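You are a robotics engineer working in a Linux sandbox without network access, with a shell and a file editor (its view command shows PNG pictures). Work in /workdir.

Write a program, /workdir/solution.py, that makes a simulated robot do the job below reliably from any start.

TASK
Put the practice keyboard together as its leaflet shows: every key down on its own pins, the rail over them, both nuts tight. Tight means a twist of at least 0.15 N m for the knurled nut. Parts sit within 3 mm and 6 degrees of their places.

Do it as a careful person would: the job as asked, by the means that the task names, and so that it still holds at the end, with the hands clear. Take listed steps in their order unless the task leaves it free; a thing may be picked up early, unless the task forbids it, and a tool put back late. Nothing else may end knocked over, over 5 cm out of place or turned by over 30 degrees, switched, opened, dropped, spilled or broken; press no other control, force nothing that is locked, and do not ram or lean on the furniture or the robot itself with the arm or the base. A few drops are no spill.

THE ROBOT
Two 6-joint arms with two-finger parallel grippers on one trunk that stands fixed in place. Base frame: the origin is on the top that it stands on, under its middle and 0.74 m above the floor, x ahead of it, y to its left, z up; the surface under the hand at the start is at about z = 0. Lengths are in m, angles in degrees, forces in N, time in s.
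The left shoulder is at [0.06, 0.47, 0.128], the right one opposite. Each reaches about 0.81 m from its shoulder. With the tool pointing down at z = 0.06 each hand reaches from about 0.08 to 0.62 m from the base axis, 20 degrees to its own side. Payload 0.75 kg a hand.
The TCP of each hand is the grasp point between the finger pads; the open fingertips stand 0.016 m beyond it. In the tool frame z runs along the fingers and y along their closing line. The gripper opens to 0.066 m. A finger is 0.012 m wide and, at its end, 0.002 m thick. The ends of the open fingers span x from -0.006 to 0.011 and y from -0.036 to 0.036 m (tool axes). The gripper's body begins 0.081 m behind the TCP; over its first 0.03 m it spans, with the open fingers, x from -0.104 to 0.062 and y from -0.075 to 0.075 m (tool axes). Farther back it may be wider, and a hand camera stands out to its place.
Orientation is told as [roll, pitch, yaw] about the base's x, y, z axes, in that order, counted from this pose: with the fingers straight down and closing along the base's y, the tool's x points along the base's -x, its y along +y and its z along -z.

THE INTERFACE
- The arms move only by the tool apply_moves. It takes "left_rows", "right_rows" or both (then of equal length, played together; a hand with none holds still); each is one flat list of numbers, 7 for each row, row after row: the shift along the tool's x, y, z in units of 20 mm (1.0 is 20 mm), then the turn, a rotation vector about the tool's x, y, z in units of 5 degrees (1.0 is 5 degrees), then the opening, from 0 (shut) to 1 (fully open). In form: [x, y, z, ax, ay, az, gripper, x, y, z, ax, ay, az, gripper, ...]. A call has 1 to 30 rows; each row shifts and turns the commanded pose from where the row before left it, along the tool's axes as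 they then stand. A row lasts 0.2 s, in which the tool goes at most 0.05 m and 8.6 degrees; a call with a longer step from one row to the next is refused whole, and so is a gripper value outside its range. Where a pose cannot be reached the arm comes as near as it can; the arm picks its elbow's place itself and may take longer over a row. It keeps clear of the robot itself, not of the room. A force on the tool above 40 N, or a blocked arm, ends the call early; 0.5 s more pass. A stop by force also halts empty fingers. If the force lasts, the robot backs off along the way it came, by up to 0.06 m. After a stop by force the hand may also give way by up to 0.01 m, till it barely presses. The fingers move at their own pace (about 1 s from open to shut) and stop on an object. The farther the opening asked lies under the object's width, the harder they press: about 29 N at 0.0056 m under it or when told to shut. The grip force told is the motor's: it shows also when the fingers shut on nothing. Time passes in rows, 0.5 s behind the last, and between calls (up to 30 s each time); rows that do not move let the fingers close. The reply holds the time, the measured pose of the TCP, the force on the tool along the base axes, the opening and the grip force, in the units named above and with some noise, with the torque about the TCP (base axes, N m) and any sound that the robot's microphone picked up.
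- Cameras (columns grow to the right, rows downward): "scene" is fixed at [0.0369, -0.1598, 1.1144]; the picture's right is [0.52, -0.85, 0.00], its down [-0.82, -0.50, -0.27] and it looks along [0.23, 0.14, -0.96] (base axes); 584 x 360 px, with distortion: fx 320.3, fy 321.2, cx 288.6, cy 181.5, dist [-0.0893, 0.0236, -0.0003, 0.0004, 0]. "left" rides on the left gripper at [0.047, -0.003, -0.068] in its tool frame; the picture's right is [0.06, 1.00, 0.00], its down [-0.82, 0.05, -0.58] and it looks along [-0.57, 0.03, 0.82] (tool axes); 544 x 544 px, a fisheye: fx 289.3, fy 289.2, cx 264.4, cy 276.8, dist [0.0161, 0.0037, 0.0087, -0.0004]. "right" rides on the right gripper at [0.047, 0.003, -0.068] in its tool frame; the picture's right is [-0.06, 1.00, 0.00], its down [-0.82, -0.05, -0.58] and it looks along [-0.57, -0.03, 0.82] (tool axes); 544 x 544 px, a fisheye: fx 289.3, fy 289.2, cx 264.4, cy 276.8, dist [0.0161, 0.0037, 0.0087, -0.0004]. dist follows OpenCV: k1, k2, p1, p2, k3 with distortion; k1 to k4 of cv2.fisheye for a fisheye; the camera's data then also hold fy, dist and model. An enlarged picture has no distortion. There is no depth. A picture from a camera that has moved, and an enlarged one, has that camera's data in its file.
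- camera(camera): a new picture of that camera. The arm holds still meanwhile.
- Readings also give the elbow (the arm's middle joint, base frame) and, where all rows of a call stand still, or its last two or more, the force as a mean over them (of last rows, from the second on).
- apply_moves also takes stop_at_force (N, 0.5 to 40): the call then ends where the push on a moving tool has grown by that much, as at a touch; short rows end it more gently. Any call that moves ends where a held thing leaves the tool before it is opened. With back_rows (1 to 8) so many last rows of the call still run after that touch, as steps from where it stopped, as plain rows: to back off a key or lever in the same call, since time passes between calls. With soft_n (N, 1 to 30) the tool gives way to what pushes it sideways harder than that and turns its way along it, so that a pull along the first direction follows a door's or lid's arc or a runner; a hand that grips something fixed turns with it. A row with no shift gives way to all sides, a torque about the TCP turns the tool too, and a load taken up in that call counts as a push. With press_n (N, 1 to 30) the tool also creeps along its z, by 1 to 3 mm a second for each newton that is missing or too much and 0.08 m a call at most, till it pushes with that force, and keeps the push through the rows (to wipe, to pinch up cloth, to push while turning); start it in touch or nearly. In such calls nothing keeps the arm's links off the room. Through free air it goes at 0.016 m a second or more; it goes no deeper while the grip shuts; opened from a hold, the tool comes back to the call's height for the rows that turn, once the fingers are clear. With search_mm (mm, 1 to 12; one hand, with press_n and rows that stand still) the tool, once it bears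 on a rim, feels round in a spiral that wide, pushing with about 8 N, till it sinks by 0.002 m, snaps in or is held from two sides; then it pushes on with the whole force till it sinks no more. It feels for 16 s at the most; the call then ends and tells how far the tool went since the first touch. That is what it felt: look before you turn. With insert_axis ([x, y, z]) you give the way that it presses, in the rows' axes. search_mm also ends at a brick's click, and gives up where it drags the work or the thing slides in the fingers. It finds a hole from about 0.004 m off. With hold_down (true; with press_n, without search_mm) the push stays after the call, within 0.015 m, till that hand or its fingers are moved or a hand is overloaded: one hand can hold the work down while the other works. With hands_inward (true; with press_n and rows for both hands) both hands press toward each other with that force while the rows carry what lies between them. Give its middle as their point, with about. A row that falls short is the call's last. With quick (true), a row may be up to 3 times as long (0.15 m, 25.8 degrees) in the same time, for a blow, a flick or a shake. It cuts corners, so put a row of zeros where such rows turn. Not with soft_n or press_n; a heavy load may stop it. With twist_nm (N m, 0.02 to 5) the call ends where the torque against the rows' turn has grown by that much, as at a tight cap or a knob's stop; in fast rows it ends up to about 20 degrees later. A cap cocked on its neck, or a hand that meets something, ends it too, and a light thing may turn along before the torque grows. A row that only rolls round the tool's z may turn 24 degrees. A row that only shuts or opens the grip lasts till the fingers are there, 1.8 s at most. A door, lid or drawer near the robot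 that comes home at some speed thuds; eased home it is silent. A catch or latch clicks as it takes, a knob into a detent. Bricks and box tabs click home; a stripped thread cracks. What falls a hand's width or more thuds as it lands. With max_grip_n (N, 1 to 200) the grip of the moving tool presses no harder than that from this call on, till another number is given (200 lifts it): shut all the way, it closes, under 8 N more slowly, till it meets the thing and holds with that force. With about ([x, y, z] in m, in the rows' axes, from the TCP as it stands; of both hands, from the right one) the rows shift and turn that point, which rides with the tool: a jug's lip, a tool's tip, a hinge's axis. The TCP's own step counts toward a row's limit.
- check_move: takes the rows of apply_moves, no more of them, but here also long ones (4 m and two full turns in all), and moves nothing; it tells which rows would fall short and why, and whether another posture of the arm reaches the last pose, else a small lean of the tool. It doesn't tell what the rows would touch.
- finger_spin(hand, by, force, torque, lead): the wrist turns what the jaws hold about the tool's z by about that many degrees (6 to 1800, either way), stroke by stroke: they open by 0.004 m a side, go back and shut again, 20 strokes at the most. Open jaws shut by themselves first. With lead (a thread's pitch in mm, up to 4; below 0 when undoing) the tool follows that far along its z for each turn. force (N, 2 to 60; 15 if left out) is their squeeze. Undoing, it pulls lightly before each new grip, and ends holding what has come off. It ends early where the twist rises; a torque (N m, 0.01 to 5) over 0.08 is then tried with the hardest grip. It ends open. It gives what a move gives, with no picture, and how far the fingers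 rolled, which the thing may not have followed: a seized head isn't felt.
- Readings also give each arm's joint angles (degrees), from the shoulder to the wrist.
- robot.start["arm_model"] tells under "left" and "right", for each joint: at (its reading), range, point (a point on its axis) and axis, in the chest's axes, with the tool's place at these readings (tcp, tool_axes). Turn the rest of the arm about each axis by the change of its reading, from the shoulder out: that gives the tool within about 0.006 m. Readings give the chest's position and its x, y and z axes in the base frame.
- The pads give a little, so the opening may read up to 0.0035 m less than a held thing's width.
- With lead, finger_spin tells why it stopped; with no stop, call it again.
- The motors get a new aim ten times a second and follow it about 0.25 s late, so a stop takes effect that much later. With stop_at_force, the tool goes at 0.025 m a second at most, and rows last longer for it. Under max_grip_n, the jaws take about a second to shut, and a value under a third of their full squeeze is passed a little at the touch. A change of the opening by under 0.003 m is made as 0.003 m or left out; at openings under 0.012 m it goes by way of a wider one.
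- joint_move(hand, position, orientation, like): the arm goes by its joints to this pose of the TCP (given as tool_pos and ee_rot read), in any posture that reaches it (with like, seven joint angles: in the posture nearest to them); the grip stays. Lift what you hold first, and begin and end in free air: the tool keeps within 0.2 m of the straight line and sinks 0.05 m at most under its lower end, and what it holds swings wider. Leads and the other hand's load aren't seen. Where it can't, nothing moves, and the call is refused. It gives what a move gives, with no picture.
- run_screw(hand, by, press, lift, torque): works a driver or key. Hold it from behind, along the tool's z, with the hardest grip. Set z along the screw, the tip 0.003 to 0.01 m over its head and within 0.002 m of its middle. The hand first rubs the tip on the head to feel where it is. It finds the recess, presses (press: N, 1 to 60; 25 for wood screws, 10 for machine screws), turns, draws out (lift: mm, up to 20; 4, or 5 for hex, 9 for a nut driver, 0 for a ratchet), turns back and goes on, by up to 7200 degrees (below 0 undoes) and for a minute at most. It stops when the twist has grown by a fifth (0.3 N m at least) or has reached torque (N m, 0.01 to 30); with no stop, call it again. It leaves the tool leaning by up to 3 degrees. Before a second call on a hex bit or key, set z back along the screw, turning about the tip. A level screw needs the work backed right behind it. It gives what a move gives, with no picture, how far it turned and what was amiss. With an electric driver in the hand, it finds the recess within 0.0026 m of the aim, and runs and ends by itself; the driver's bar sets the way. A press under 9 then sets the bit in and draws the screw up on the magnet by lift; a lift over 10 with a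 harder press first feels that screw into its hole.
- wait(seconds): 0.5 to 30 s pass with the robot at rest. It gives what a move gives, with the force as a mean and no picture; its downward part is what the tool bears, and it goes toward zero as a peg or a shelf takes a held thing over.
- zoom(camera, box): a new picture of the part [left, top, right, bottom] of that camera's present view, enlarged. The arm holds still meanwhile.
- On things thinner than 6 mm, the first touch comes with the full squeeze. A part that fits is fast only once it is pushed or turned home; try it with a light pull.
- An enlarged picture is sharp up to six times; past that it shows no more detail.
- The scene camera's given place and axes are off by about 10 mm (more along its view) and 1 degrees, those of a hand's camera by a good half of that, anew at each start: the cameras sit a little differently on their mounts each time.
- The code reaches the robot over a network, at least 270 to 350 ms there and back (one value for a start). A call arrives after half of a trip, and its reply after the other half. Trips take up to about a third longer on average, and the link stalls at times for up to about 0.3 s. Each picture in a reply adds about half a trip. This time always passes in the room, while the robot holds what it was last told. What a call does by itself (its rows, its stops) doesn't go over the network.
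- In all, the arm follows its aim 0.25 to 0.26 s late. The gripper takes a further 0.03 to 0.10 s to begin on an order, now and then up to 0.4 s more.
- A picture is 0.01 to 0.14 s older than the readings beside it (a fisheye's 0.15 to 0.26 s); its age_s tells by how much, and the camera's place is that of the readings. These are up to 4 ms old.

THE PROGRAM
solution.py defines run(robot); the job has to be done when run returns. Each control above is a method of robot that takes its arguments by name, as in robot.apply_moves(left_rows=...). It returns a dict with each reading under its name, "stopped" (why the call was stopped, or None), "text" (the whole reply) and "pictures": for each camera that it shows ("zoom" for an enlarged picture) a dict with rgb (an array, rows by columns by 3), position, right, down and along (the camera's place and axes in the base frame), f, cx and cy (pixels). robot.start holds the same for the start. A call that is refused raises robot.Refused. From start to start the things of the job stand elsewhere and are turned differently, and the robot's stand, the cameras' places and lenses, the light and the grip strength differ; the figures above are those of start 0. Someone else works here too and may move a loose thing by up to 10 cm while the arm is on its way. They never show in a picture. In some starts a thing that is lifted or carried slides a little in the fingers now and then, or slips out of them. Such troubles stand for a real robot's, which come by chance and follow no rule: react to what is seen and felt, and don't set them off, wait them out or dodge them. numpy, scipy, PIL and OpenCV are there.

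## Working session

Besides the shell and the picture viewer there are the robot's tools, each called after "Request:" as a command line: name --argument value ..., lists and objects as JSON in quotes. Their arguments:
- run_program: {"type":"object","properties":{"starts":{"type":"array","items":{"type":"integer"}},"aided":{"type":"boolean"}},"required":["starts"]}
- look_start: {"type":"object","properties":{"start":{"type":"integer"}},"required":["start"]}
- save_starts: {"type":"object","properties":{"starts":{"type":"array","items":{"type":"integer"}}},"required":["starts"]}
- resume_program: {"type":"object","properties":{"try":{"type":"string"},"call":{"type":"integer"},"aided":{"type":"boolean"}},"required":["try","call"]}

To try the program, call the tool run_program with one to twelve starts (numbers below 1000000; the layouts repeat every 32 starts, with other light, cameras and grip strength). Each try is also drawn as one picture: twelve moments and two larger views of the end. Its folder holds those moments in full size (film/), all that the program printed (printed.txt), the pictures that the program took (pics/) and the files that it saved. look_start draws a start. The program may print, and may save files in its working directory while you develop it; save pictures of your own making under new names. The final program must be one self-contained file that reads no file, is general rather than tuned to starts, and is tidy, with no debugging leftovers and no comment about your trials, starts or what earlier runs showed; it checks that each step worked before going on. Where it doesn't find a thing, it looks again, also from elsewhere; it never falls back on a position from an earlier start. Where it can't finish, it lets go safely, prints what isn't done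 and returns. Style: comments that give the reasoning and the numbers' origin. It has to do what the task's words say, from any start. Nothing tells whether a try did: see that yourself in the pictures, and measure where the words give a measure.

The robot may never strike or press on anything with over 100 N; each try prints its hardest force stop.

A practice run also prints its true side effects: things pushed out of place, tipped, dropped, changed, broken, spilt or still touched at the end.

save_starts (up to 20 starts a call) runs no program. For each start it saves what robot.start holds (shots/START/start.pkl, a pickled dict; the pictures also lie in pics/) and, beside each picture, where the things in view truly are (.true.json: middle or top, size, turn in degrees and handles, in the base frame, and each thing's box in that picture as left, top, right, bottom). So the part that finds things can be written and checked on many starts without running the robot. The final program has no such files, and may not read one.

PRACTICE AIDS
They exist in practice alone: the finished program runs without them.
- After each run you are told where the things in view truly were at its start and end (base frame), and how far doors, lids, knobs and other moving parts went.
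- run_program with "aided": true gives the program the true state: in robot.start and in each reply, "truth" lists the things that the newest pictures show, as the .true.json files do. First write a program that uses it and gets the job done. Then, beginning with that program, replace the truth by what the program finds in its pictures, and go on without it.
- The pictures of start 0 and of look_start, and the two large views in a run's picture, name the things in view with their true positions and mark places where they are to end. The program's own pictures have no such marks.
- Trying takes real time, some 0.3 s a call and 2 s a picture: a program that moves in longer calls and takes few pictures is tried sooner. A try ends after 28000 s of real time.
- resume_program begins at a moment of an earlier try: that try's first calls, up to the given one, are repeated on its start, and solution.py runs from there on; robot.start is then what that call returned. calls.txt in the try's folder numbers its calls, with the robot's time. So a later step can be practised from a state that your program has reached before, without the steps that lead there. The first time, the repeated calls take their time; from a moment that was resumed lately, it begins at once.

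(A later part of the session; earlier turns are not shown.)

View /workdir/pics/m.png

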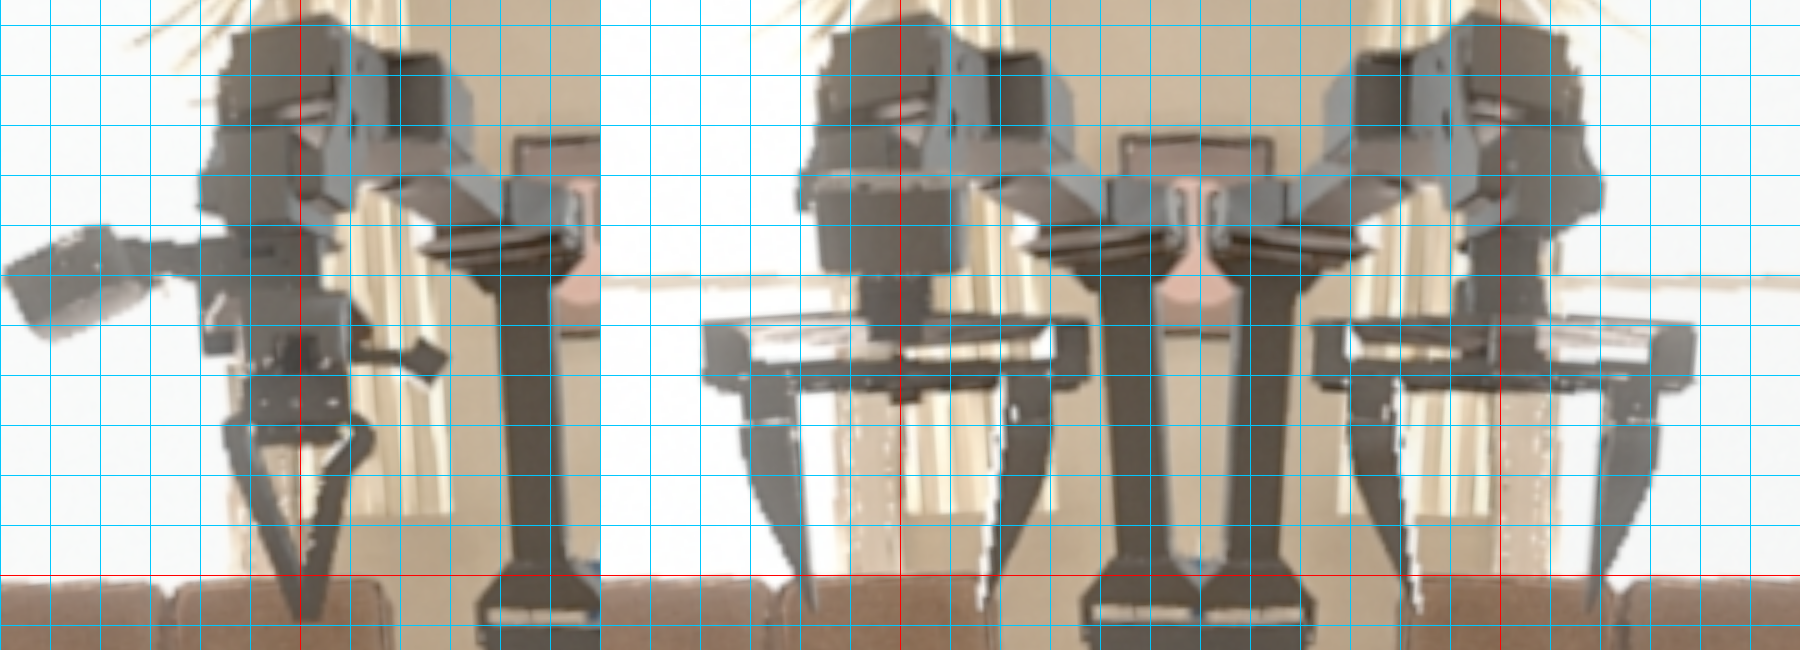

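```bash
cd /workdir; ls; ls src dev runs; wc -l src/*.py; cat src/1_geometry.py src/2_vision.py
```

```text
dev
pics
runs
shots
solution.py
src
start0
dev:
a1.py
ba0.pkl
ba0.py
ba1.py
ba2.pkl
ba2.py
ba3.pkl
ba3.py
ba4.py
ba5.py
base0.py
cal0.pkl
geo.py
k1.py
lay.py
lib.py
mk.sh
p1.py
s1.py
s2.py
s3.py
s4.py
s5.py
s6.py
t1.py
t2.py
t3.py
t4.py
tile.py
v1.py
x1.py

runs:
003_start2
004_start0
005_start0
006_start0
007_start0
008_start3
009_start11
009_start15
009_start2
009_start28
009_start29
009_start6
010_start0
010_start11
011_start0
011_start11
012_start3

src:
1_geometry.py
2_vision.py
3_arm.py
4_map.py
5_cal.py
6_room.py
   96 src/1_geometry.py
  237 src/2_vision.py
  124 src/3_arm.py
  102 src/4_map.py
   29 src/5_cal.py
   64 src/6_room.py
  652 total
"""Puts the practice keyboard together: 13 keys, the rail, two nuts.

Lengths are in mm and angles in degrees throughout; a pose is a 4x4 matrix.
"""
import cv2
import numpy as np
from scipy.optimize import least_squares, linear_sum_assignment
from scipy.spatial.transform import Rotation

RAD = np.pi / 180


# ---------------------------------------------------------------- poses

def shift(x=0., y=0., z=0.):
    T = np.eye(4)
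    T[:3, 3] = x, y, z
    return T


def turn(axis, deg):
    i, j = {'x': (1, 2), 'y': (2, 0), 'z': (0, 1)}[axis]
    T = np.eye(4)
    T[i, i] = T[j, j] = np.cos(deg * RAD)
    T[j, i] = np.sin(deg * RAD)
    T[i, j] = -T[j, i]
    return T


def inv(T):
    U = np.eye(4)
    U[:3, :3] = T[:3, :3].T
    U[:3, 3] = -T[:3, :3].T @ T[:3, 3]
    return U


def nudge(v):
    """The pose with shift v[:3] and rotation vector v[3:]."""
    T = shift(*v[:3])
    T[:3, :3] = cv2.Rodrigues(np.asarray(v[3:], float) * RAD)[0]
    return T


def gap(A, B):
    """Shift and rotation vector that lead from pose A to pose B, in A's axes."""
    T = inv(A) @ B
    return np.r_[T[:3, 3], Rotation.from_matrix(T[:3, :3]).as_rotvec() / RAD]


def moved(T, points):
    return np.asarray(points, float) @ T[:3, :3].T + T[:3, 3]


def yaw_of(T):
    return np.arctan2(T[1, 0], T[0, 0]) / RAD


def flat(x, y, yaw, z=0.):
    return shift(x, y, z) @ turn('z', yaw)


def tool_pose(place, yaw=0., pitch=0., roll=0.):
    """Tool pose as the robot tells it: all angles zero is fingers straight down."""
    return flat(*place[:2], yaw, place[2]) @ turn('y', pitch) @ turn('x', roll) @ turn('y', 180)


# ---------------------------------------------------------------- kinematics
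# Link sizes and joint ranges are those of robot.start["arm_model"]. The joints are
# waist, shoulder, elbow, forearm roll, wrist pitch and wrist roll.

SIGN = {'left': 1, 'right': -1}
SHOULDER = {side: np.array([60, 470 * s, 128.1]) for side, s in SIGN.items()}
ELBOW_AHEAD, UPPER_ARM, FOREARM, HAND = 59.55, 300., 300., 199.7


def forward(side, q):
    return (shift(*SHOULDER[side]) @ turn('z', q[0]) @ turn('y', q[1]) @ shift(ELBOW_AHEAD, 0, UPPER_ARM)
            @ turn('y', q[2] - 90) @ shift(FOREARM) @ turn('x', q[3]) @ turn('y', q[4]) @ shift(HAND)
            @ turn('x', q[5]) @ turn('y', 90))


def inverse(side, T):
    """Joint angles with elbow up and wrist bent down, or None beyond the arm's length."""
    wrist = T[:3, 3] - HAND * T[:3, 2] - SHOULDER[side]
    far, upper = np.linalg.norm(wrist), np.hypot(ELBOW_AHEAD, UPPER_ARM)
    if far >= upper + FOREARM:
        return None
    lean = np.arctan2(ELBOW_AHEAD, UPPER_ARM) / RAD
    waist = np.arctan2(wrist[1], wrist[0]) / RAD
    shoulder = (np.arctan2(np.hypot(*wrist[:2]), wrist[2])
                - np.arccos((upper**2 + far**2 - FOREARM**2) / (2 * upper * far))) / RAD - lean
    elbow = 180 - np.arccos((upper**2 + FOREARM**2 - far**2) / (2 * upper * FOREARM)) / RAD + lean
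    M = inv(turn('z', waist) @ turn('y', shoulder + elbow - 90)) @ T @ turn('y', -90)
    return np.array([waist, shoulder, elbow, np.arctan2(M[1, 0], -M[2, 0]) / RAD,
                     np.arccos(np.clip(M[0, 0], -1, 1)) / RAD, np.arctan2(M[0, 1], M[0, 2]) / RAD])


# ---------------------------------------------------------------- models of the parts
# Sizes are measured on the kit. Colours are its usual RGB; only their ratios are used.

COLOUR = dict(table=(205, 135, 78), plate=(175, 110, 70), felt=(85, 135, 80), cloth=(170, 58, 62),
              wood=(245, 220, 150), ivory=(255, 255, 245), ebony=(58, 50, 47), lead=(150, 140, 135),
              steel=(215, 210, 205), hole=(60, 35, 20), unknown=(np.nan,) * 3,
              red=(245, 85, 75), orange=(255, 165, 75), yellow=(255, 235, 90), green=(115, 205, 85),
              teal=(70, 200, 180), blue=(85, 135, 220), purple=(185, 100, 200), pink=(255, 190, 210))
NOTES = ['red', 'orange', 'yellow', 'green', 'teal', 'blue', 'purple', 'pink']


def box(colour, x, y, z):
    return colour, (x, y, z), False


def disc(colour, x, y, radius, z):
    return colour, ((x - radius, x + radius), (y - radius, y + radius), z), True


def about(middle, width):
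    return middle - width / 2, middle + width / 2


class Shape:
    """Boxes and upright discs, with points and directions sampled along their edges."""

    def __init__(self, parts, step=2.5):
        self.colour = np.array([COLOUR[part[0]] for part in parts], float)
        self.box = np.array([part[1] for part in parts], float)
        self.round = np.array([part[2] for part in parts])
        points, tangents = [], []
        for span, is_round in zip(self.box, self.round):
            size = span[:, 1] - span[:, 0]
            levels = span[2][int(size[2] < 2):]     # a thin layer has one outline only
            if is_round:
                a = np.linspace(0, 2 * np.pi, int(5 * size[0] / step) + 4, endpoint=False)
                rim = span[:2].mean(1) + size[0] / 2 * np.c_[np.cos(a), np.sin(a)]
                points += [np.c_[rim, z + 0 * a] for z in levels]
                tangents += [np.c_[-np.sin(a), np.cos(a), 0 * a]] * len(levels)
                continue
            for axis in np.flatnonzero(size >= 3):
                along = np.linspace(*span[axis], max(2, int(size[axis] / step)) + 2)[1:-1]
                lines = [span[0], span[1], levels]
                lines[axis] = along
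                points.append(np.stack(np.meshgrid(*lines), -1).reshape(-1, 3))
                tangents.append(np.tile(np.eye(3)[axis], (len(points[-1]), 1)))
        self.points, self.tangents = np.vstack(points), np.vstack(tangents)

    def cast(self, origin, rays):
        """Depth and colour where the rays first meet the shape. Light comes from above, so sides are darker."""
        with np.errstate(all='ignore'):
            t = (self.box - origin[:, None]).astype(np.float32) / rays[:, None, :, None].astype(np.float32)
            near, far = np.minimum(t[..., 0], t[..., 1]), np.maximum(t[..., 0], t[..., 1])
            enter, leave = near.max(2), far.min(2)
            spans = self.box[self.round]
            centre, radius = spans[:, :2].mean(2) - origin[:2], (spans[:, 0, 1] - spans[:, 0, 0]) / 2
            square = (rays[:, :2]**2).sum(1)[:, None]
            middle = rays[:, :2] @ centre.T / square
            half = np.sqrt(middle**2 - ((centre**2).sum(1) - radius**2) / square)
            enter[:, self.round] = np.maximum(enter[:, self.round], middle - half)
            leave[:, self.round] = np.minimum(leave[:, self.round], middle + half)
            enter = np.where((enter < leave) & (enter > 0), enter, np.inf)
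        first = np.arange(len(rays)), enter.argmin(1)
        shade = np.where(enter[first] > near[first][:, 2], 0.65, 1)
        return enter[first], self.colour[first[1]] * shade[:, None]


# The bed's frame: origin under its middle, x to the player's right, y from the front to the back.
PLATE, STUD_X, STUD_Y, POST_TOP, STUD_TOP = 12., 108., 31.5, 47., 75.
PIN_Y, PIN_TOP, KEY_SEAT = 9.5, 46.3, 24.
HEAD_X = dict(zip(NOTES, -82.25 + 23.5 * np.arange(8)))
PIN_X = dict(zip(NOTES, (-86.95, -58.75, -30.55, -16.79, 10.07, 36.93, 63.79, 82.25)))
SHARP_X = (-72.85, -44.65, -3.36, 23.5, 50.36)
TAIL_WIDTH = dict(zip(NOTES, (13, 13, 13, 12.3, 12.3, 12.3, 12.3, 22.4)))

TABLE = Shape([box('table', (-2000, 2000), (-2000, 2000), (-20, 0))], step=1000)
BED = Shape([box('plate', (-120, 120), (-119, 119), (0, PLATE)),
             box('ivory', (-94, 94), (-117, -104), (PLATE, PLATE + 0.1)),
             box('felt', (-95, 95), (-95, -33), (PLATE, PLATE + 1)),
             box('cloth', (-95, 95), about(PIN_Y, 8), (PLATE, KEY_SEAT)),
             box('felt', (-95, 95), (84.7, 107), (PLATE, PLATE + 10.4))]
            + [box('plate', about(x, 21.5), about(STUD_Y, 25), (PLATE, POST_TOP)) for x in (-STUD_X, STUD_X)]
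            + [disc('steel', x, STUD_Y, 3, (POST_TOP, STUD_TOP)) for x in (-STUD_X, STUD_X)]
            + [box(note, about(HEAD_X[note], 20.6), (-115.7, -105.3), (PLATE, PLATE + 0.2)) for note in NOTES])


def white_key(note):
    """A key's frame lies like the bed's, with its origin at the lower end of the balance hole."""
    x, tail = HEAD_X[note] - PIN_X[note], about(0, TAIL_WIDTH[note])
    return Shape([box('wood', tail, (-62, 99.5), (0, 17.9)), box('wood', about(x, 22.4), (-111.5, -62), (0, 17.9)),
                  box('ivory', tail, (-62, -8), (16.5, 18)), box('ivory', about(x, 22.4), (-111.5, -62), (16.5, 18)),
                  disc(note, x, -94.5, 8, (18, 18.1)), disc('lead', 0, 84.7, 4.5, (18, 18.1)),
                  box('hole', (-2.2, 2.2), (-3, 3), (18, 18.1))])


SHAPES = {note: white_key(note) for note in NOTES}
SHAPES['sharp'] = Shape([box('wood', about(0, 11.5), (-60, 100), (0, 18)),
                         box('ebony', about(0, 10.5), (-60, -10), (18, 28)),
                         disc('lead', 0, 85, 4, (18, 18.1)), box('hole', (-2.2, 2.2), (-3, 3), (18, 18.1))])
SHAPES['rail'] = Shape([box('ebony', (-11, 11), (-120, 120), (0, 12))])
SHAPES['nut'] = Shape([disc('steel', 0, 0, 12.5, (0, 14)), disc('hole', 0, 0, 3.2, (14, 14.1))], step=1.5)


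def fingers(opening):
    """The fingers in the tool's frame, as steps that widen toward the gripper's body."""
    steps = [((-6, 8), 4, (6, 16)), ((-8, 11), 9, (-6, 6)), ((-10, 14), 14, (-18, -6)),
             ((-12, 18), 20, (-32, -18)), ((-14, 22), 24, (-46, -32)), ((-16, 28), 60, (-80, -46))]
    return Shape([box('unknown', x, sorted((s * opening / 2, s * (opening / 2 + thick))), z)
                  for x, thick, z in steps for s in (-1, 1)]
                 + [box('unknown', (-104, 30), (-75, 75), (-111, -75))], step=20)


# ---------------------------------------------------------------- pictures

class View:
    """A fisheye or enlarged picture with the camera's pose, and the fingers that stand in its way."""

    def __init__(self, picture, pose, tool, opening):
        self.rgb = np.asarray(picture['rgb'], np.float32)
        self.size = np.array(self.rgb.shape[1::-1])
        self.focal = np.array([picture['f'], picture.get('fy', picture['f'])])
        self.centre = np.array([picture['cx'], picture['cy']])
        self.fisheye = picture['dist'] if picture.get('model') == 'fisheye' else None
        self.pose, self.tool, self.fingers = pose, tool, fingers(opening)

    def bend(self, angle):
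        return angle * np.polyval(np.r_[self.fisheye[::-1], 1], angle**2)

    def project(self, points):
        X = moved(inv(self.pose), points)
        if self.fisheye is None:
            return self.centre + self.focal * X[..., :2] / np.maximum(X[..., 2:], 1e-3)
        r = np.linalg.norm(X[..., :2], axis=-1, keepdims=True) + 1e-9
        return self.centre + self.focal * X[..., :2] / r * self.bend(np.minimum(np.arctan2(r, X[..., 2:]), 1.6))

    def rays(self, pixels):
        m = (pixels - self.centre) / self.focal
        r = np.linalg.norm(m, axis=1, keepdims=True) + 1e-9
        angles = np.linspace(0, 1.6, 400)
        angle = np.arctan(r) if self.fisheye is None else np.interp(r, self.bend(angles), angles)
        return np.c_[m / r * np.sin(angle), np.cos(angle)] @ self.pose[:3, :3].T

    def inside(self, pixels, margin=4):
        ok = ((pixels >= margin) & (pixels <= self.size - 1 - margin)).all(-1)
        # The fisheye's corners are black beyond a circle of 300 pixels.
        return ok if self.fisheye is None else ok & (np.linalg.norm(pixels - self.centre, axis=-1) < 300 - margin)

    def at(self, pixels):
        pixels = pixels.astype(np.float32)
        return cv2.remap(self.rgb, pixels[..., 0], pixels[..., 1], cv2.INTER_LINEAR, borderMode=cv2.BORDER_REPLICATE)

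    def expect(self, scene, pixels):
        """Depth and colour that a list of (shape, pose) would give at these pixels."""
        rays = self.rays(pixels)
        depth, colour = np.full(len(rays), np.inf), np.full((len(rays), 3), np.nan)
        for shape, T in scene + [(self.fingers, self.tool)]:
            d, c = shape.cast(moved(inv(T), self.pose[:3, 3]), rays @ T[:3, :3])
            nearer = d < depth
            depth[nearer], colour[nearer] = d[nearer], c[nearer]
        return depth, colour


def contrast(a, b):
    """Relative colour step from b to a. Brightness counts for a third only, as shadows change it."""
    step = 2 * (a - b) / (a + b + 20)
    return step - 0.65 * step.mean(-1, keepdims=True)


def find_edges(view, shape, T, others, reach):
    """For each visible edge point, the four best colour steps within reach across the edge."""
    points = moved(T, shape.points)
    pixels = view.project(points)
    index = np.flatnonzero(view.inside(pixels))
    points, pixels = points[index], pixels[index]
    distance = np.linalg.norm(points - view.pose[:3, 3], axis=1)
    scale = view.focal[0] / distance
    tangent = view.project(points + shape.tangents[index] @ T[:3, :3].T) - pixels
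    length = np.linalg.norm(tangent, axis=1)
    tangent /= length[:, None] + 1e-9
    normal = tangent[:, ::-1] * [1, -1]
    scene = [(shape, T), (TABLE, np.eye(4))] + others
    wanted = contrast(view.expect(scene, pixels + 1.5 * normal)[1], view.expect(scene, pixels - 1.5 * normal)[1])
    strength = np.linalg.norm(wanted, axis=1)
    usable = (view.expect(scene, pixels)[0] > distance - 0.8) & (strength > 0.15) & (length > 0.3 * scale)
    if usable.sum() < 8:
        return None
    index, pixels, tangent, normal, wanted, strength, scale = (
        a[usable] for a in (index, pixels, tangent, normal, wanted, strength, scale))

    span = int(np.clip(reach * np.median(scale), 3, 60))
    across = np.arange(-span - 3, span + 3.01, 0.5)
    line = pixels[:, None] + across[:, None] * normal[:, None]
    profile = sum(view.at(line + k * tangent[:, None]) for k in (-1.5, -0.5, 0.5, 1.5)) / 4
    seen = contrast(profile[:, 11:-1], profile[:, 1:-11])
    alike = (seen * wanted[:, None]).sum(2) / strength[:, None]
    cosine = alike / (np.linalg.norm(seen, axis=2) + 0.02)
    score = np.clip(1.5 * alike / strength[:, None], 0, 1) * np.clip((cosine - 0.5) / 0.35, 0, 1)
    # The edge lies where the slope peaks; a parabola through three samples places it between them.
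    slope = np.linalg.norm(profile[:, 7:-3] - profile[:, 3:-7], axis=2)
    a, b, c = slope[:, :-2], slope[:, 1:-1], slope[:, 2:]
    score *= (b >= a) & (b > c) & view.inside(line[:, 6:-6], 2)
    offset = across[6:-6] + 0.25 * np.clip((a - c) / np.minimum(a - 2 * b + c, -1e-6), -1, 1)
    best = np.argsort(-score * np.exp(-0.3 * (offset / span)**2), axis=1)[:, :4]
    return (shape.points[index], pixels, normal, scale,
            np.take_along_axis(offset, best, 1), np.take_along_axis(score, best, 1))


def fit(view, shape, guess, spread, others=(), reaches=(8, 3, 1.2)):
    """Lays a shape's edges on the picture's, starting from a guess with six standard deviations.

    Returns the pose, the share of the edges that were found, and the pose's information matrix.
    """
    T, prior = guess, np.diag(1 / np.square(spread, dtype=float))
    for reach in reaches:
        edges = find_edges(view, shape, T, list(others), reach)
        if edges is None:
            return guess, 0., prior
        points, pixels, normal, scale, offset, score = edges

        def across(U):
            return ((view.project(moved(U, points)) - pixels) * normal).sum(1)

        for blur in np.geomspace(reach / 2, reach / 5, 6):
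            now = across(T)
            J = np.stack([(across(T @ nudge(d)) - now) / 0.02 for d in 0.02 * np.eye(6)], 1)
            sigma = np.hypot(blur * scale, 0.6)
            miss = offset - now[:, None]
            vote = score * np.exp(-0.5 * (miss / sigma[:, None])**2)
            found = vote.sum(1)
            # Neighbouring points share their errors, so six of them count as one.
            weight = found / (found + 0.15) / sigma**2 / 6
            information = prior + J.T @ (J * weight[:, None])
            pull = J.T @ (weight * (vote * miss).sum(1) / (found + 1e-9)) - prior @ gap(guess, T)
            T = T @ nudge(np.linalg.solve(information, pull))
    return T, np.mean(found > 0.3), information
```

```bash
cd /workdir; cat src/3_arm.py src/4_map.py src/5_cal.py src/6_room.py
```

```text
# ---------------------------------------------------------------- one arm

# The cameras' places on the grippers as the robot gives them.
MOUNT = {'left': nudge([47, -2.74, -68.1, -28.09, -26.46, 83.63]),
         'right': nudge([47, 2.74, -68.1, -26.88, -28.54, 90.21])}
WIDE = 66.
LAG_LIMITS = [-0.8, -2.5, -1.2, -1.2, -1.4, -1.], [0.8, 1.2, 2., 1.2, 1., 1.]


class Arm:
    """Moves one arm and takes its pictures, with the errors of its joints and camera taken out."""

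    def __init__(self, robot, side):
        self.robot, self.side = robot, side
        self.errors = np.zeros(15)      # six joint offsets, the camera's mount, the arm's base
        self.opening = WIDE
        # How far each joint trails its command when it moves down (first row) or up.
        self.lag = np.array([[-0.1, -1.0, -0.1, -0.2, -0.4, -0.25], [0.1, 0.2, 0.5, 0.2, 0.1, 0.25]])
        self.note(robot.start)
        self.command = self.q
        # The place given with a picture differs from the readings by a fixed shift.
        self.picture_shift = (1000 * np.array(robot.start['pictures'][side]['position'])
                              - (forward(side, self.q) @ MOUNT[side])[:3, 3])

    def note(self, reply):
        self.reply = reply
        roll, pitch, yaw = reply[self.side + '_ee_rot']
        self.q = inverse(self.side, tool_pose(1000 * np.array(reply[self.side + '_tool_pos']), yaw, pitch, roll))
        self.width = 1000 * reply[self.side + '_opening']

    def true_tool(self, q, errors):
        return shift(*errors[12:]) @ forward(self.side, q + errors[:6])

    def true_camera(self, q, errors):
        return self.true_tool(q, errors) @ MOUNT[self.side] @ nudge(errors[6:12])

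    @property
    def tool(self):
        return self.true_tool(self.q, self.errors)

    def joints_for(self, T):
        q = inverse(self.side, shift(*-self.errors[12:]) @ T)
        return None if q is None else q - self.errors[:6]

    def play(self, commands, **options):
        """Runs through a list of commanded joint angles. False if the robot stopped early."""
        rows = []
        for q in commands:
            step = gap(forward(self.side, self.command), forward(self.side, q))
            # A row may go 50 mm and 8.6 degrees, and is given in units of 20 mm and 5 degrees.
            count = int(max(np.linalg.norm(step[:3]) / 40, np.linalg.norm(step[3:]) / 7)) + 1
            for part in np.linspace(self.command, q, count + 1)[1:]:
                step = gap(forward(self.side, self.command), forward(self.side, part))
                rows += [*(step[:3] / 20).tolist(), *(step[3:] / 5).tolist(), self.opening / WIDE]
                self.command = part
        for first in range(0, len(rows), 7 * 30):
            self.note(self.robot.apply_moves(**{self.side + '_rows': rows[first:first + 7 * 30]}, **options))
            if self.reply['stopped']:
                self.command = self.q
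                return False
        return True

    def follow(self, path, **options):
        """Goes through a list of joint angles, each joint's command leading by its lag."""
        commands, last, lead = [], self.q, self.command - self.q
        for q in path:
            moving, up = abs(q - last) > 0.03, (q > last).astype(int)
            lead = np.where(moving, self.lag[up, np.arange(6)], lead)
            commands.append(q + lead)
            last = q
        if not self.play(commands, **options):
            return False
        # What a joint is still short of, it gets as more lead the next time it goes that way.
        self.lag[up[moving], moving] += 0.6 * np.clip(last - self.q, -1, 1)[moving]
        self.lag = np.clip(np.sort(self.lag, axis=0), *LAG_LIMITS)
        return True

    def settle(self, T, tolerance, point=np.eye(4), tries=12):
        """Corrects the joints until a frame that rides on the tool is within six tolerances of its aim.

        The joints stick and then slip by about 0.4 degrees, so only those that matter most are moved.
        """
        goal = self.joints_for(T)
        for _ in range(tries):
            miss = gap(T @ point, self.tool @ point) / tolerance
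            if abs(miss).max() <= 1:
                return True
            shares = np.array([gap(T @ point, self.true_tool(q, self.errors) @ point) / tolerance
                               for q in goal + np.diag(self.q - goal)]) @ miss
            if not self.follow([np.where(shares > 0.3 * shares.max(), goal, self.q)]):
                break
        return False

    def line(self, T, pace=30.):
        """Joint angles along a straight way to T; the turn is that of the joints, so it stays in their range."""
        start, goal = self.tool, self.joints_for(T)
        count = int(max(np.linalg.norm(T[:3, 3] - start[:3, 3]) / pace, abs(goal - self.q).max() / 5)) + 1
        path = []
        for share in np.arange(1, count + 1) / count:
            U = self.true_tool(self.q + share * (goal - self.q), self.errors)
            U[:3, 3] = start[:3, 3] + share * (T[:3, 3] - start[:3, 3])
            path.append(self.joints_for(U))
        return path

    def go(self, T, pace=30., **options):
        return self.follow(self.line(T, pace), **options)

    def grip(self, opening, **options):
        self.opening = opening
        self.play([self.command], **options)

    def view(self, picture):
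        """The joints creep after a move, so their angles are taken from the picture's own place."""
        given = shift(*(1000 * np.array(picture['position']) - self.picture_shift))
        given[:3, :3] = Rotation.from_matrix(np.c_[picture['right'], picture['down'], picture['along']]).as_matrix()
        q = inverse(self.side, given @ inv(MOUNT[self.side]))
        view = View(picture, self.true_camera(q, self.errors), self.true_tool(q, self.errors), self.width)
        view.arm, view.q = self, q
        return view

    def look(self):
        return self.view(self.robot.camera(camera=self.side)['pictures'][self.side])


# ---------------------------------------------------------------- finding things from above

CELL = 2.
GRID = np.stack(np.meshgrid(np.arange(0, 760, CELL), np.arange(-800, 800, CELL), indexing='ij'), -1)


def table_colour(view):
    """The brown that fills most of a picture. Colours are taken relative to it, which cancels the light."""
    r, g, b = (pixels := view.rgb[::4, ::4].reshape(-1, 3)).T
    brown = pixels[(g > 0.52 * r) & (g < 0.82 * r) & (b < 0.8 * g) & (r > 70)]
    return np.percentile(brown, 60, axis=0) if len(brown) > 200 else np.array(COLOUR['table'], float)


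def from_above(view, height):
    """The picture laid on a level plane, and how steeply it sees each cell (0: not at all)."""
    points = np.dstack([GRID, np.full(GRID.shape[:2], height)])
    pixels = view.project(points)
    coarse = np.stack(np.meshgrid(*[np.arange(2., n, 4) for n in view.size]), -1)
    hidden = np.isfinite(view.expect([], coarse.reshape(-1, 2))[0]).reshape(coarse.shape[:2])
    hidden = cv2.dilate(hidden.astype(np.uint8), np.ones((5, 5)))
    hidden = cv2.remap(hidden, *(pixels / 4).astype(np.float32).transpose(2, 0, 1), cv2.INTER_NEAREST)
    rays = view.pose[:3, 3] - points
    steep = rays[..., 2] / np.linalg.norm(rays, axis=2)
    return view.at(pixels) / table_colour(view), steep * (view.inside(pixels) & (hidden == 0) & (steep > 0.4))


def mosaic(views, height):
    """Each cell from the view that sees it most steeply; unseen cells pass for bare table."""
    image, best = np.ones(GRID.shape[:2] + (3,), np.float32), np.zeros(GRID.shape[:2])
    for view in views:
        colours, steep = from_above(view, height)
        better = steep > best
        image[better], best[better] = colours[better], steep[better]
    return image


def materials(image):
    """How much each cell looks like each material, from 0 to 1. The limits lie halfway between the COLOURs."""
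    red, green, blue = np.log(image + 0.02).transpose(2, 0, 1)

    def over(value, limit, soft):
        return 0.5 + 0.5 * np.tanh((value - limit) / soft)

    light = over(green - red, 0.14, 0.06) * over(green, 0.1, 0.12)
    pale = over(blue - red, 0.5, 0.15)
    dark = over(-green, 0.35, 0.2) * over(blue - red, 0.3, 0.15)
    white = light * over(blue - green, 0.3, 0.12)
    felt, cloth = over(green - red, 0.6, 0.15), over(red - green, 0.25, 0.15)
    return {'light': light, 'white': white, 'wood': light - white, 'dark': dark, 'felt': felt, 'cloth': cloth,
            'steel': pale * (1 - dark) * (1 - felt), 'not light': 1 - light, 'not dark': 1 - dark,
            'not felt': 1 - felt, 'not pale': 1 - pale, 'not white': 1 - white}


def patch(xs, y0, y1):
    return np.array([(x, y) for x in xs for y in np.linspace(y0, y1, 7)])


def ring(radius):
    a = np.arange(12) * np.pi / 6
    return radius * np.c_[np.cos(a), np.sin(a)]


# What must be seen where, in each thing's own frame. The first entry is the point that the search starts from.
PATTERNS = {
    'bed': [('felt', patch([0], -64, -64)), ('felt', patch([-80, -40, 0, 40, 80], -85, -43)),
            ('felt', patch([-70, 0, 70], 91, 101)), ('not felt', patch([-112, 112], -85, -43)),
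            ('not felt', patch([-70, 70], -20, 60)), ('not felt', patch([-70, 70], -125, -112))],
    'white': [('white', patch([0], -72, -72)), ('white', patch([0], -80, -20)), ('wood', patch([0], 10, 70)),
              ('light', patch([-3, 3], -60, 95)), ('not light', patch([-15, 15], -40, 90)),
              ('not white', patch([0], -6, 6)[[3]] + [0, -94.5]), ('not light', patch([0], -122, -117))],
    'sharp': [('dark', patch([0], -35, -35)), ('dark', patch([0], -53, -17)), ('wood', patch([-2, 2], 8, 75)),
              ('not dark', patch([-16, 16], -55, -15)), ('not light', patch([-11, 11], 10, 90)),
              ('not dark', patch([0], -80, -72))],
    'rail': [('dark', patch([0], 0, 0)), ('dark', patch([-6, 0, 6], -115, -70)), ('dark', patch([-6, 0, 6], 70, 115)),
             ('dark', patch([-6, 0, 6], -60, 60)), ('not dark', patch([-24, 24], -110, 110)),
             ('not dark', patch([0], -138, -127)), ('not dark', patch([0], 127, 138))],
    'nut': [('steel', patch([8], 0, 0)), ('steel', ring(6.5)), ('steel', ring(9.5)), ('not pale', ring(20)),
            ('not light', ring(20))]}


def spot(maps, pattern, stride=1):
    """Places that fit a pattern, best first, as (score, x, y, yaw). One missing feature spoils the score."""
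    (material, anchor), *probes = pattern
    seeds = np.argwhere(maps[material][::stride, ::stride] > 0.5) * stride
    scores = np.ones((120, len(seeds)))
    for turned, score in enumerate(scores):
        R = turn('z', 3 * turned)[:2, :2]
        alive = np.arange(len(seeds))
        for material, points in probes:
            cells = seeds[alive, None] + np.rint((points - anchor[0]) @ R.T / CELL).astype(int)
            cells = np.clip(cells, 0, np.array(GRID.shape[:2]) - 1)
            score[alive] *= maps[material][cells[..., 0], cells[..., 1]].mean(1)
            alive = alive[score[alive] > 0.1]
    found = []
    for i in np.argsort(-scores.max(0, initial=0)):
        score, yaw = scores[:, i].max(), 3. * scores[:, i].argmax()
        place = GRID[tuple(seeds[i])] - turn('z', yaw)[:2, :2] @ anchor[0]
        if score > 0.1 and all(np.hypot(*(place - other[1:3])) > 22 for other in found):
            found.append((score, *place, yaw))
    return found


# ---------------------------------------------------------------- calibration

# Standard deviations of Arm.errors, after the sizes that the robot's description gives for them.
ERROR_SPREAD = np.array([2, 0.5, 0.5, 3, 3, 3, 6, 6, 6, 0.7, 0.7, 0.7, 1, 1, 1])


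def calibrate(sightings, bed):
    """Sets the arms' errors so that all sightings agree on one level bed, and returns its pose.

    A sighting is a view, the bed's pose in that camera's frame, and that pose's information matrix.
    """
    arms = list(dict.fromkeys(view.arm for view, _, _ in sightings))
    floor = np.diag(np.square([0.3, 0.3, 0.3, 0.15, 0.15, 0.15]))    # what the joint model leaves over
    weights = [np.linalg.cholesky(np.linalg.inv(np.linalg.inv(H) + floor)).T for _, _, H in sightings]

    def misfit(x):
        errors = dict(zip(arms, x[3:].reshape(-1, 15)))
        rows = [W @ gap(view.arm.true_camera(view.q, errors[view.arm]) @ seen, flat(*x[:3]))
                for (view, seen, _), W in zip(sightings, weights)]
        # A sighting that is far off counts less and less, as it is likely a wrong fit.
        rows = [row / (1 + row @ row / 25)**0.25 for row in rows]
        return np.concatenate(rows + [e / ERROR_SPREAD for e in errors.values()])

    x = least_squares(misfit, np.concatenate([bed[:2, 3], [yaw_of(bed)]] + [arm.errors for arm in arms])).x
    for arm, errors in zip(arms, x[3:].reshape(-1, 15)):
        arm.errors = errors
    return flat(*x[:3])


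# ---------------------------------------------------------------- where the hands may go

# Corners of the fingers, the camera, the gripper's body and the wrist, in the tool's frame.
HAND_POINTS = np.array([(x, y, z) for xs, half, z in (((-6, 11), 36, 16), ((-16, 28), 75, -46), ((70,), 25, -60),
                                                      ((-104, -20, 62), 75, -81), ((-104, -20, 75), 75, -120),
                                                      ((-50, 50), 50, -200))
                        for x in xs for y in (-half, 0, half)])
CARD_LEAN, CARD_TOP = 0.3, 340.     # the leaflets lean back by 20 degrees; 0.3 leaves a reserve


def reachable(arm, T):
    """Within the joints' ranges, and with the elbow bent enough to leave room for lag and corrections."""
    q = arm.joints_for(T)
    return q is not None and (q > [-170, -95, 30, -100, 15, -170]).all() and (q < [170, 66, 170, 100, 121, 170]).all()


def card_feet(views):
    """Points along the lower edges of the standing leaflets: the near side of any wide pale area."""
    pale = (1 - materials(mosaic(views, 0))['not pale'] > 0.5).astype(np.uint8)
    pale[:int(380 / CELL)] = 0
    pale[-1] = 1
    outlines = cv2.findContours(cv2.morphologyEx(pale, cv2.MORPH_CLOSE, np.ones((3, 3))), cv2.RETR_EXTERNAL,
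                                cv2.CHAIN_APPROX_SIMPLE)[0]
    wide = cv2.morphologyEx(cv2.fillPoly(pale, outlines, 1), cv2.MORPH_OPEN, np.ones((31, 31)))
    feet = GRID[wide.argmax(0), np.arange(wide.shape[1])][wide.any(0)]
    return feet[feet[:, 0] < 620][::3]


def clearance(points, feet):
    """The least distance of these points from the leaflets and from the robot's mast."""
    mast = np.hypot(points[:, 0], points[:, 1]) - np.where(points[:, 2] < 90, 50, 30)
    ahead = feet[:, 0] + CARD_LEAN * points[:, 2:] - points[:, :1]
    cards = np.hypot(np.maximum(ahead, 0), points[:, 1:2] - feet[:, 1])[points[:, 2] < CARD_TOP]
    return min(mast.min(), cards.min(initial=np.inf))


def bed_viewpoints(arm, bed, feet, count):
    """Joint angles that look at the bed and, taken together, tell the most about the arm's errors."""
    random, poses, jacobians = np.random.default_rng(0), [], []
    for _ in range(3000):
        place = bed[:3, 3] + random.uniform((-220, -450, 190), (120, 450, 380))
        x, y, z = bed[:3, 3] - place
        T = tool_pose(place, np.arctan2(y, x) / RAD, -np.arctan2(np.hypot(x, y), -z) / RAD)
        T = T @ turn('z', random.uniform(-180, 180)) @ shift(*-MOUNT[arm.side][:3, 3])
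        if np.hypot(x, y) < -1.2 * z and reachable(arm, T @ shift(z=15)) and T[2, 3] > 140 \
                and clearance(moved(T, HAND_POINTS), feet) > 50:
            q = arm.joints_for(T)
            seen = inv(arm.true_camera(q, arm.errors)) @ bed
            J = np.array([gap(bed, arm.true_camera(q, arm.errors + e) @ seen) for e in np.diag(ERROR_SPREAD)]).T
            # A fit is good to about 0.5 mm and 0.2 degrees from 250 mm away, and worse from farther.
            noise = np.repeat([0.5, 0.2], 3) * (np.linalg.norm([x, y, z]) / 250)**1.5
            jacobians.append(np.c_[J, 50 * np.eye(6)[:, [0, 1, 5]]] / noise[:, None])
            poses.append(q)
            if len(poses) == 100:
                break
    information, chosen = np.eye(18), []
    for _ in range(min(count, len(poses))):
        best = np.argmax([np.linalg.slogdet(information + J.T @ J)[1] for J in jacobians])
        J = jacobians.pop(best)
        information += J.T @ J
        chosen.append(poses.pop(best))
    return sorted(chosen, key=lambda q: q[5])
```

```bash
cd /workdir; cat dev/mk.sh dev/x1.py dev/lib.py dev/lay.py dev/tile.py
```

```text
#!/bin/bash
# usage: dev/mk.sh part-files... < extra
cd /workdir
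( for f in "$@"; do cat src/$f*.py; done; cat ) > solution.py
import pickle
np.set_printoptions(precision=2,suppress=True,linewidth=200)
LOG=[]
_view=Arm.view
def _logged(self,picture):
    v=_view(self,picture); LOG.append(dict(tag=TAG[0],side=self.side,q=v.q,pic=picture,width=self.width,errors=self.errors.copy())); v.n=len(LOG)-1; return v
Arm.view=_logged; TAG=['']
def true_pose(k):
    n=k['name'].split()[0]; c=np.array(k['centre'])*1000; T=flat(c[0],c[1],k['yaw'])
    if n in NOTES: return n,T@shift(PIN_X[n]-HEAD_X[n],6)
    if n=='sharp': return n,T@shift(0,-20)
    if n=='knurled': return 'nut',T
    return ('bed',T) if 'bed' in k['name'] else ('rail',T@turn('z',90))
def park(a): a.go(tool_pose([280,470*SIGN[a.side],230]))
def setup(robot,sides=('left','right')):
    A={s:Arm(robot,s) for s in SIGN}
    for a in A.values(): park(a)
    V=[]; TAG[0]='survey'
    for s in sides:
        a=A[s]
        for i,y in enumerate((560,330,100)):
            for x,pitch in ((280,10),(390,-15))[::1-2*(i%2)]:
                a.go(tool_pose([x,SIGN[s]*y,230],0,pitch)); V.append((a,a.look(),LOG[-1]['pic']))
        park(a)
    feet=card_feet([v for _,v,_ in V]); print('feet',feet[::12].tolist())
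    c=max((c for _,v,_ in V for c in spot(materials(mosaic([v],15)),PATTERNS['bed'],3)[:1])); bed=flat(*c[1:]); print(c)
    S=[]; C=[]; TAG[0]='cal'
    for s in sides[::-1]:
        a=A[s]; n=0
        for q in bed_viewpoints(a,bed,feet,9):
            if not a.go(a.true_tool(q,a.errors)): print('stopped',a.reply['stopped'])
            v=a.look(); g=bed; C.append(v)
            if n<3:
                c=spot(materials(mosaic([v],15)),PATTERNS['bed'],3)
                if c and c[0][0]>0.25: g=flat(*c[0][1:])
            U,q,H=fit(v,BED,g,(20,20,20,5,5,5),reaches=(20,10,5,2.5,1.2))
            if q>0.45: S.append((v,inv(v.pose)@U,H)); bed=calibrate(S,bed); n+=1
        park(a)
    for rep in range(2):
        S=[]
        for v in C:
            v.pose,v.tool=v.arm.true_camera(v.q,v.arm.errors),v.arm.true_tool(v.q,v.arm.errors)
            U,v.quality,H=fit(v,BED,bed,(4,4,4,1,1,1),reaches=(4,2,1.2))
            if v.quality>0.45: S.append((v,inv(v.pose)@U,H))
        bed=calibrate(S,bed)
    for v,seen,H in S: print(v.n,round(v.quality,2),gap(bed,v.arm.true_camera(v.q,v.arm.errors)@seen))
    print('bed',bed[:2,3],yaw_of(bed),[a.errors for a in A.values()])
    return A,bed,feet
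import builtins,traceback
def print(*a):
    with open('log.txt','a') as f: builtins.print(*a,file=f)
def run(robot):
    try: main(robot)
    except Exception: builtins.print(traceback.format_exc()[-700:])
    finally: pickle.dump(LOG,open('log.pkl','wb'))
import glob,pickle,numpy as np,cv2,sys,json,time
def load(*parts):
    g=sys._getframe(1).f_globals
    for p in parts:
        f=glob.glob(f'/workdir/src/{p}*.py')[0]; exec(compile(open(f).read(),f,'exec'),g)
np.set_printoptions(precision=2,suppress=True,linewidth=200)
def tile(ims,cols,out='/workdir/pics/m.png',scale=1):
    ims=[np.clip(i,0,255).astype(np.uint8) for i in ims]; ims=[i if i.ndim==3 else np.dstack([i]*3) for i in ims]
    H=max(i.shape[0] for i in ims); W=max(i.shape[1] for i in ims)
    ims=[cv2.copyMakeBorder(i,0,H-i.shape[0],0,W-i.shape[1],0) for i in ims]
    while len(ims)%cols: ims.append(np.zeros_like(ims[0]))
    im=np.vstack([np.hstack(ims[i:i+cols]) for i in range(0,len(ims),cols)])
    cv2.imwrite(out,cv2.resize(im[...,::-1],None,fx=scale,fy=scale,interpolation=cv2.INTER_AREA if scale<1 else cv2.INTER_CUBIC))
class Fake:
    def __init__(s,n): s.start=pickle.load(open(f'/workdir/shots/{n%32}/start.pkl','rb'))
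def overlay(g,view,shape,T,others=(),scale=1.5,reach=1.2):
    im=cv2.resize(view.rgb,None,fx=scale,fy=scale,interpolation=cv2.INTER_CUBIC).clip(0,255).astype(np.uint8)
    e=g['find_edges'](view,shape,T,list(others),reach)
    if e is None: return im
    P,u,n,sc,off,score=e; w=(score*np.exp(-0.5*(off/np.hypot(0.24*sc,0.6)[:,None])**2)).sum(1)
    for p,k in zip(u,w): cv2.circle(im,tuple(map(int,(p+0.5)*scale)),1,(0,255,255) if k>0.3 else (255,0,255),-1)
    return im
def views(g,path,final=True):
    st=int(path.split('start')[1].split('/')[0]); log=pickle.load(open(path+'/log.pkl','rb')); out=[]
    A={s:g['Arm'](Fake(st),s) for s in ('left','right')}
    log=[l for l in log if 'pic' in l]
    for s,a in A.items():
        L=[l for l in log if l['side']==s]
        if L: a.errors=L[-1]['errors']
    for l in log:
        a=A[l['side']]; e=a.errors if final else l['errors']
        v=g['View'](l['pic'],a.true_camera(l['q'],e),a.true_tool(l['q'],e),l['width']); v.arm=a; v.q=l['q']; v.tag=l['tag']; v.n=len(out); v.log=l; out.append(v)
    return A,out
import json,glob,numpy as np,cv2,pickle
def layout(s):
    out=[]
    for f in sorted(glob.glob(f'/workdir/shots/{s}/pics/*.true.json')):
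        for k in json.load(open(f))['things']:
            if not any(o['name']==k['name'] and np.linalg.norm(np.array(o['centre'])-k['centre'])<0.003 for o in out): out.append(k)
    return out
if __name__=='__main__':
  col={'red':(0,0,255),'orange':(0,140,255),'yellow':(0,220,220),'green':(0,200,0),'teal':(180,180,0),'blue':(255,80,0),'purple':(200,0,150),'pink':(200,150,255)}
  for page in range(2):
    tiles=[]
    for s in range(page*16,page*16+16):
        sc=0.36; im=np.full((int(720*sc),int(1350*sc),3),255,np.uint8)
        px=lambda p:(int((600-p[1])*sc),int((700-p[0])*sc))
        for y in (470,-470): cv2.circle(im,px((60,y)),int(575*sc),(200,200,200)); cv2.circle(im,px((60,y)),int(100*sc),(100,100,100))
        cv2.circle(im,px((0,0)),int(50*sc),(100,100,100))
        for k in layout(s):
            c=np.array(k['centre'][:2])*1000; w,l=np.array(k['size'][:2])*500; a=np.radians(k['yaw']); R=np.array([[np.cos(a),-np.sin(a)],[np.sin(a),np.cos(a)]])
            P=np.array([[-w,-l],[w,-l],[w,l],[-w,l]])@R.T+c
            cv2.polylines(im,[np.array([px(p) for p in P])],True,col.get(k['name'].split()[0],(0,0,0)),1)
            if 'key' in k['name'] and 'rail' not in k['name']: cv2.circle(im,px(c+R@[0,-l*0.85]),3,col.get(k['name'].split()[0],(0,0,0)),-1)
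        cv2.putText(im,str(s),(3,14),0,0.5,(0,0,0)); im[-1]=0; im[:,-1]=0; tiles.append(im)
    cv2.imwrite(f'pics/lay{page}.png',np.vstack([np.hstack(tiles[i:i+4]) for i in range(0,16,4)]))
  print(set(k['name'] for s in range(32) for k in layout(s)))
import cv2, numpy as np, sys
out=sys.argv[1]; cols=int(sys.argv[2]); scale=float(sys.argv[3]); fs=sys.argv[4:]
ims=[]
for f in fs:
    im=cv2.imread(f)
    im=cv2.resize(im,None,fx=scale,fy=scale,interpolation=cv2.INTER_CUBIC if scale>1 else cv2.INTER_AREA)
    cv2.putText(im,f.split('/')[-1][:-4],(3,14),0,0.5,(0,255,255),1)
    ims.append(im)
H=max(i.shape[0] for i in ims); W=max(i.shape[1] for i in ims)
ims=[cv2.copyMakeBorder(i,0,H-i.shape[0],0,W-i.shape[1],0) for i in ims]
while len(ims)%cols: ims.append(np.zeros_like(ims[0]))
cv2.imwrite(out,np.vstack([np.hstack(ims[i:i+cols]) for i in range(0,len(ims),cols)]))
```

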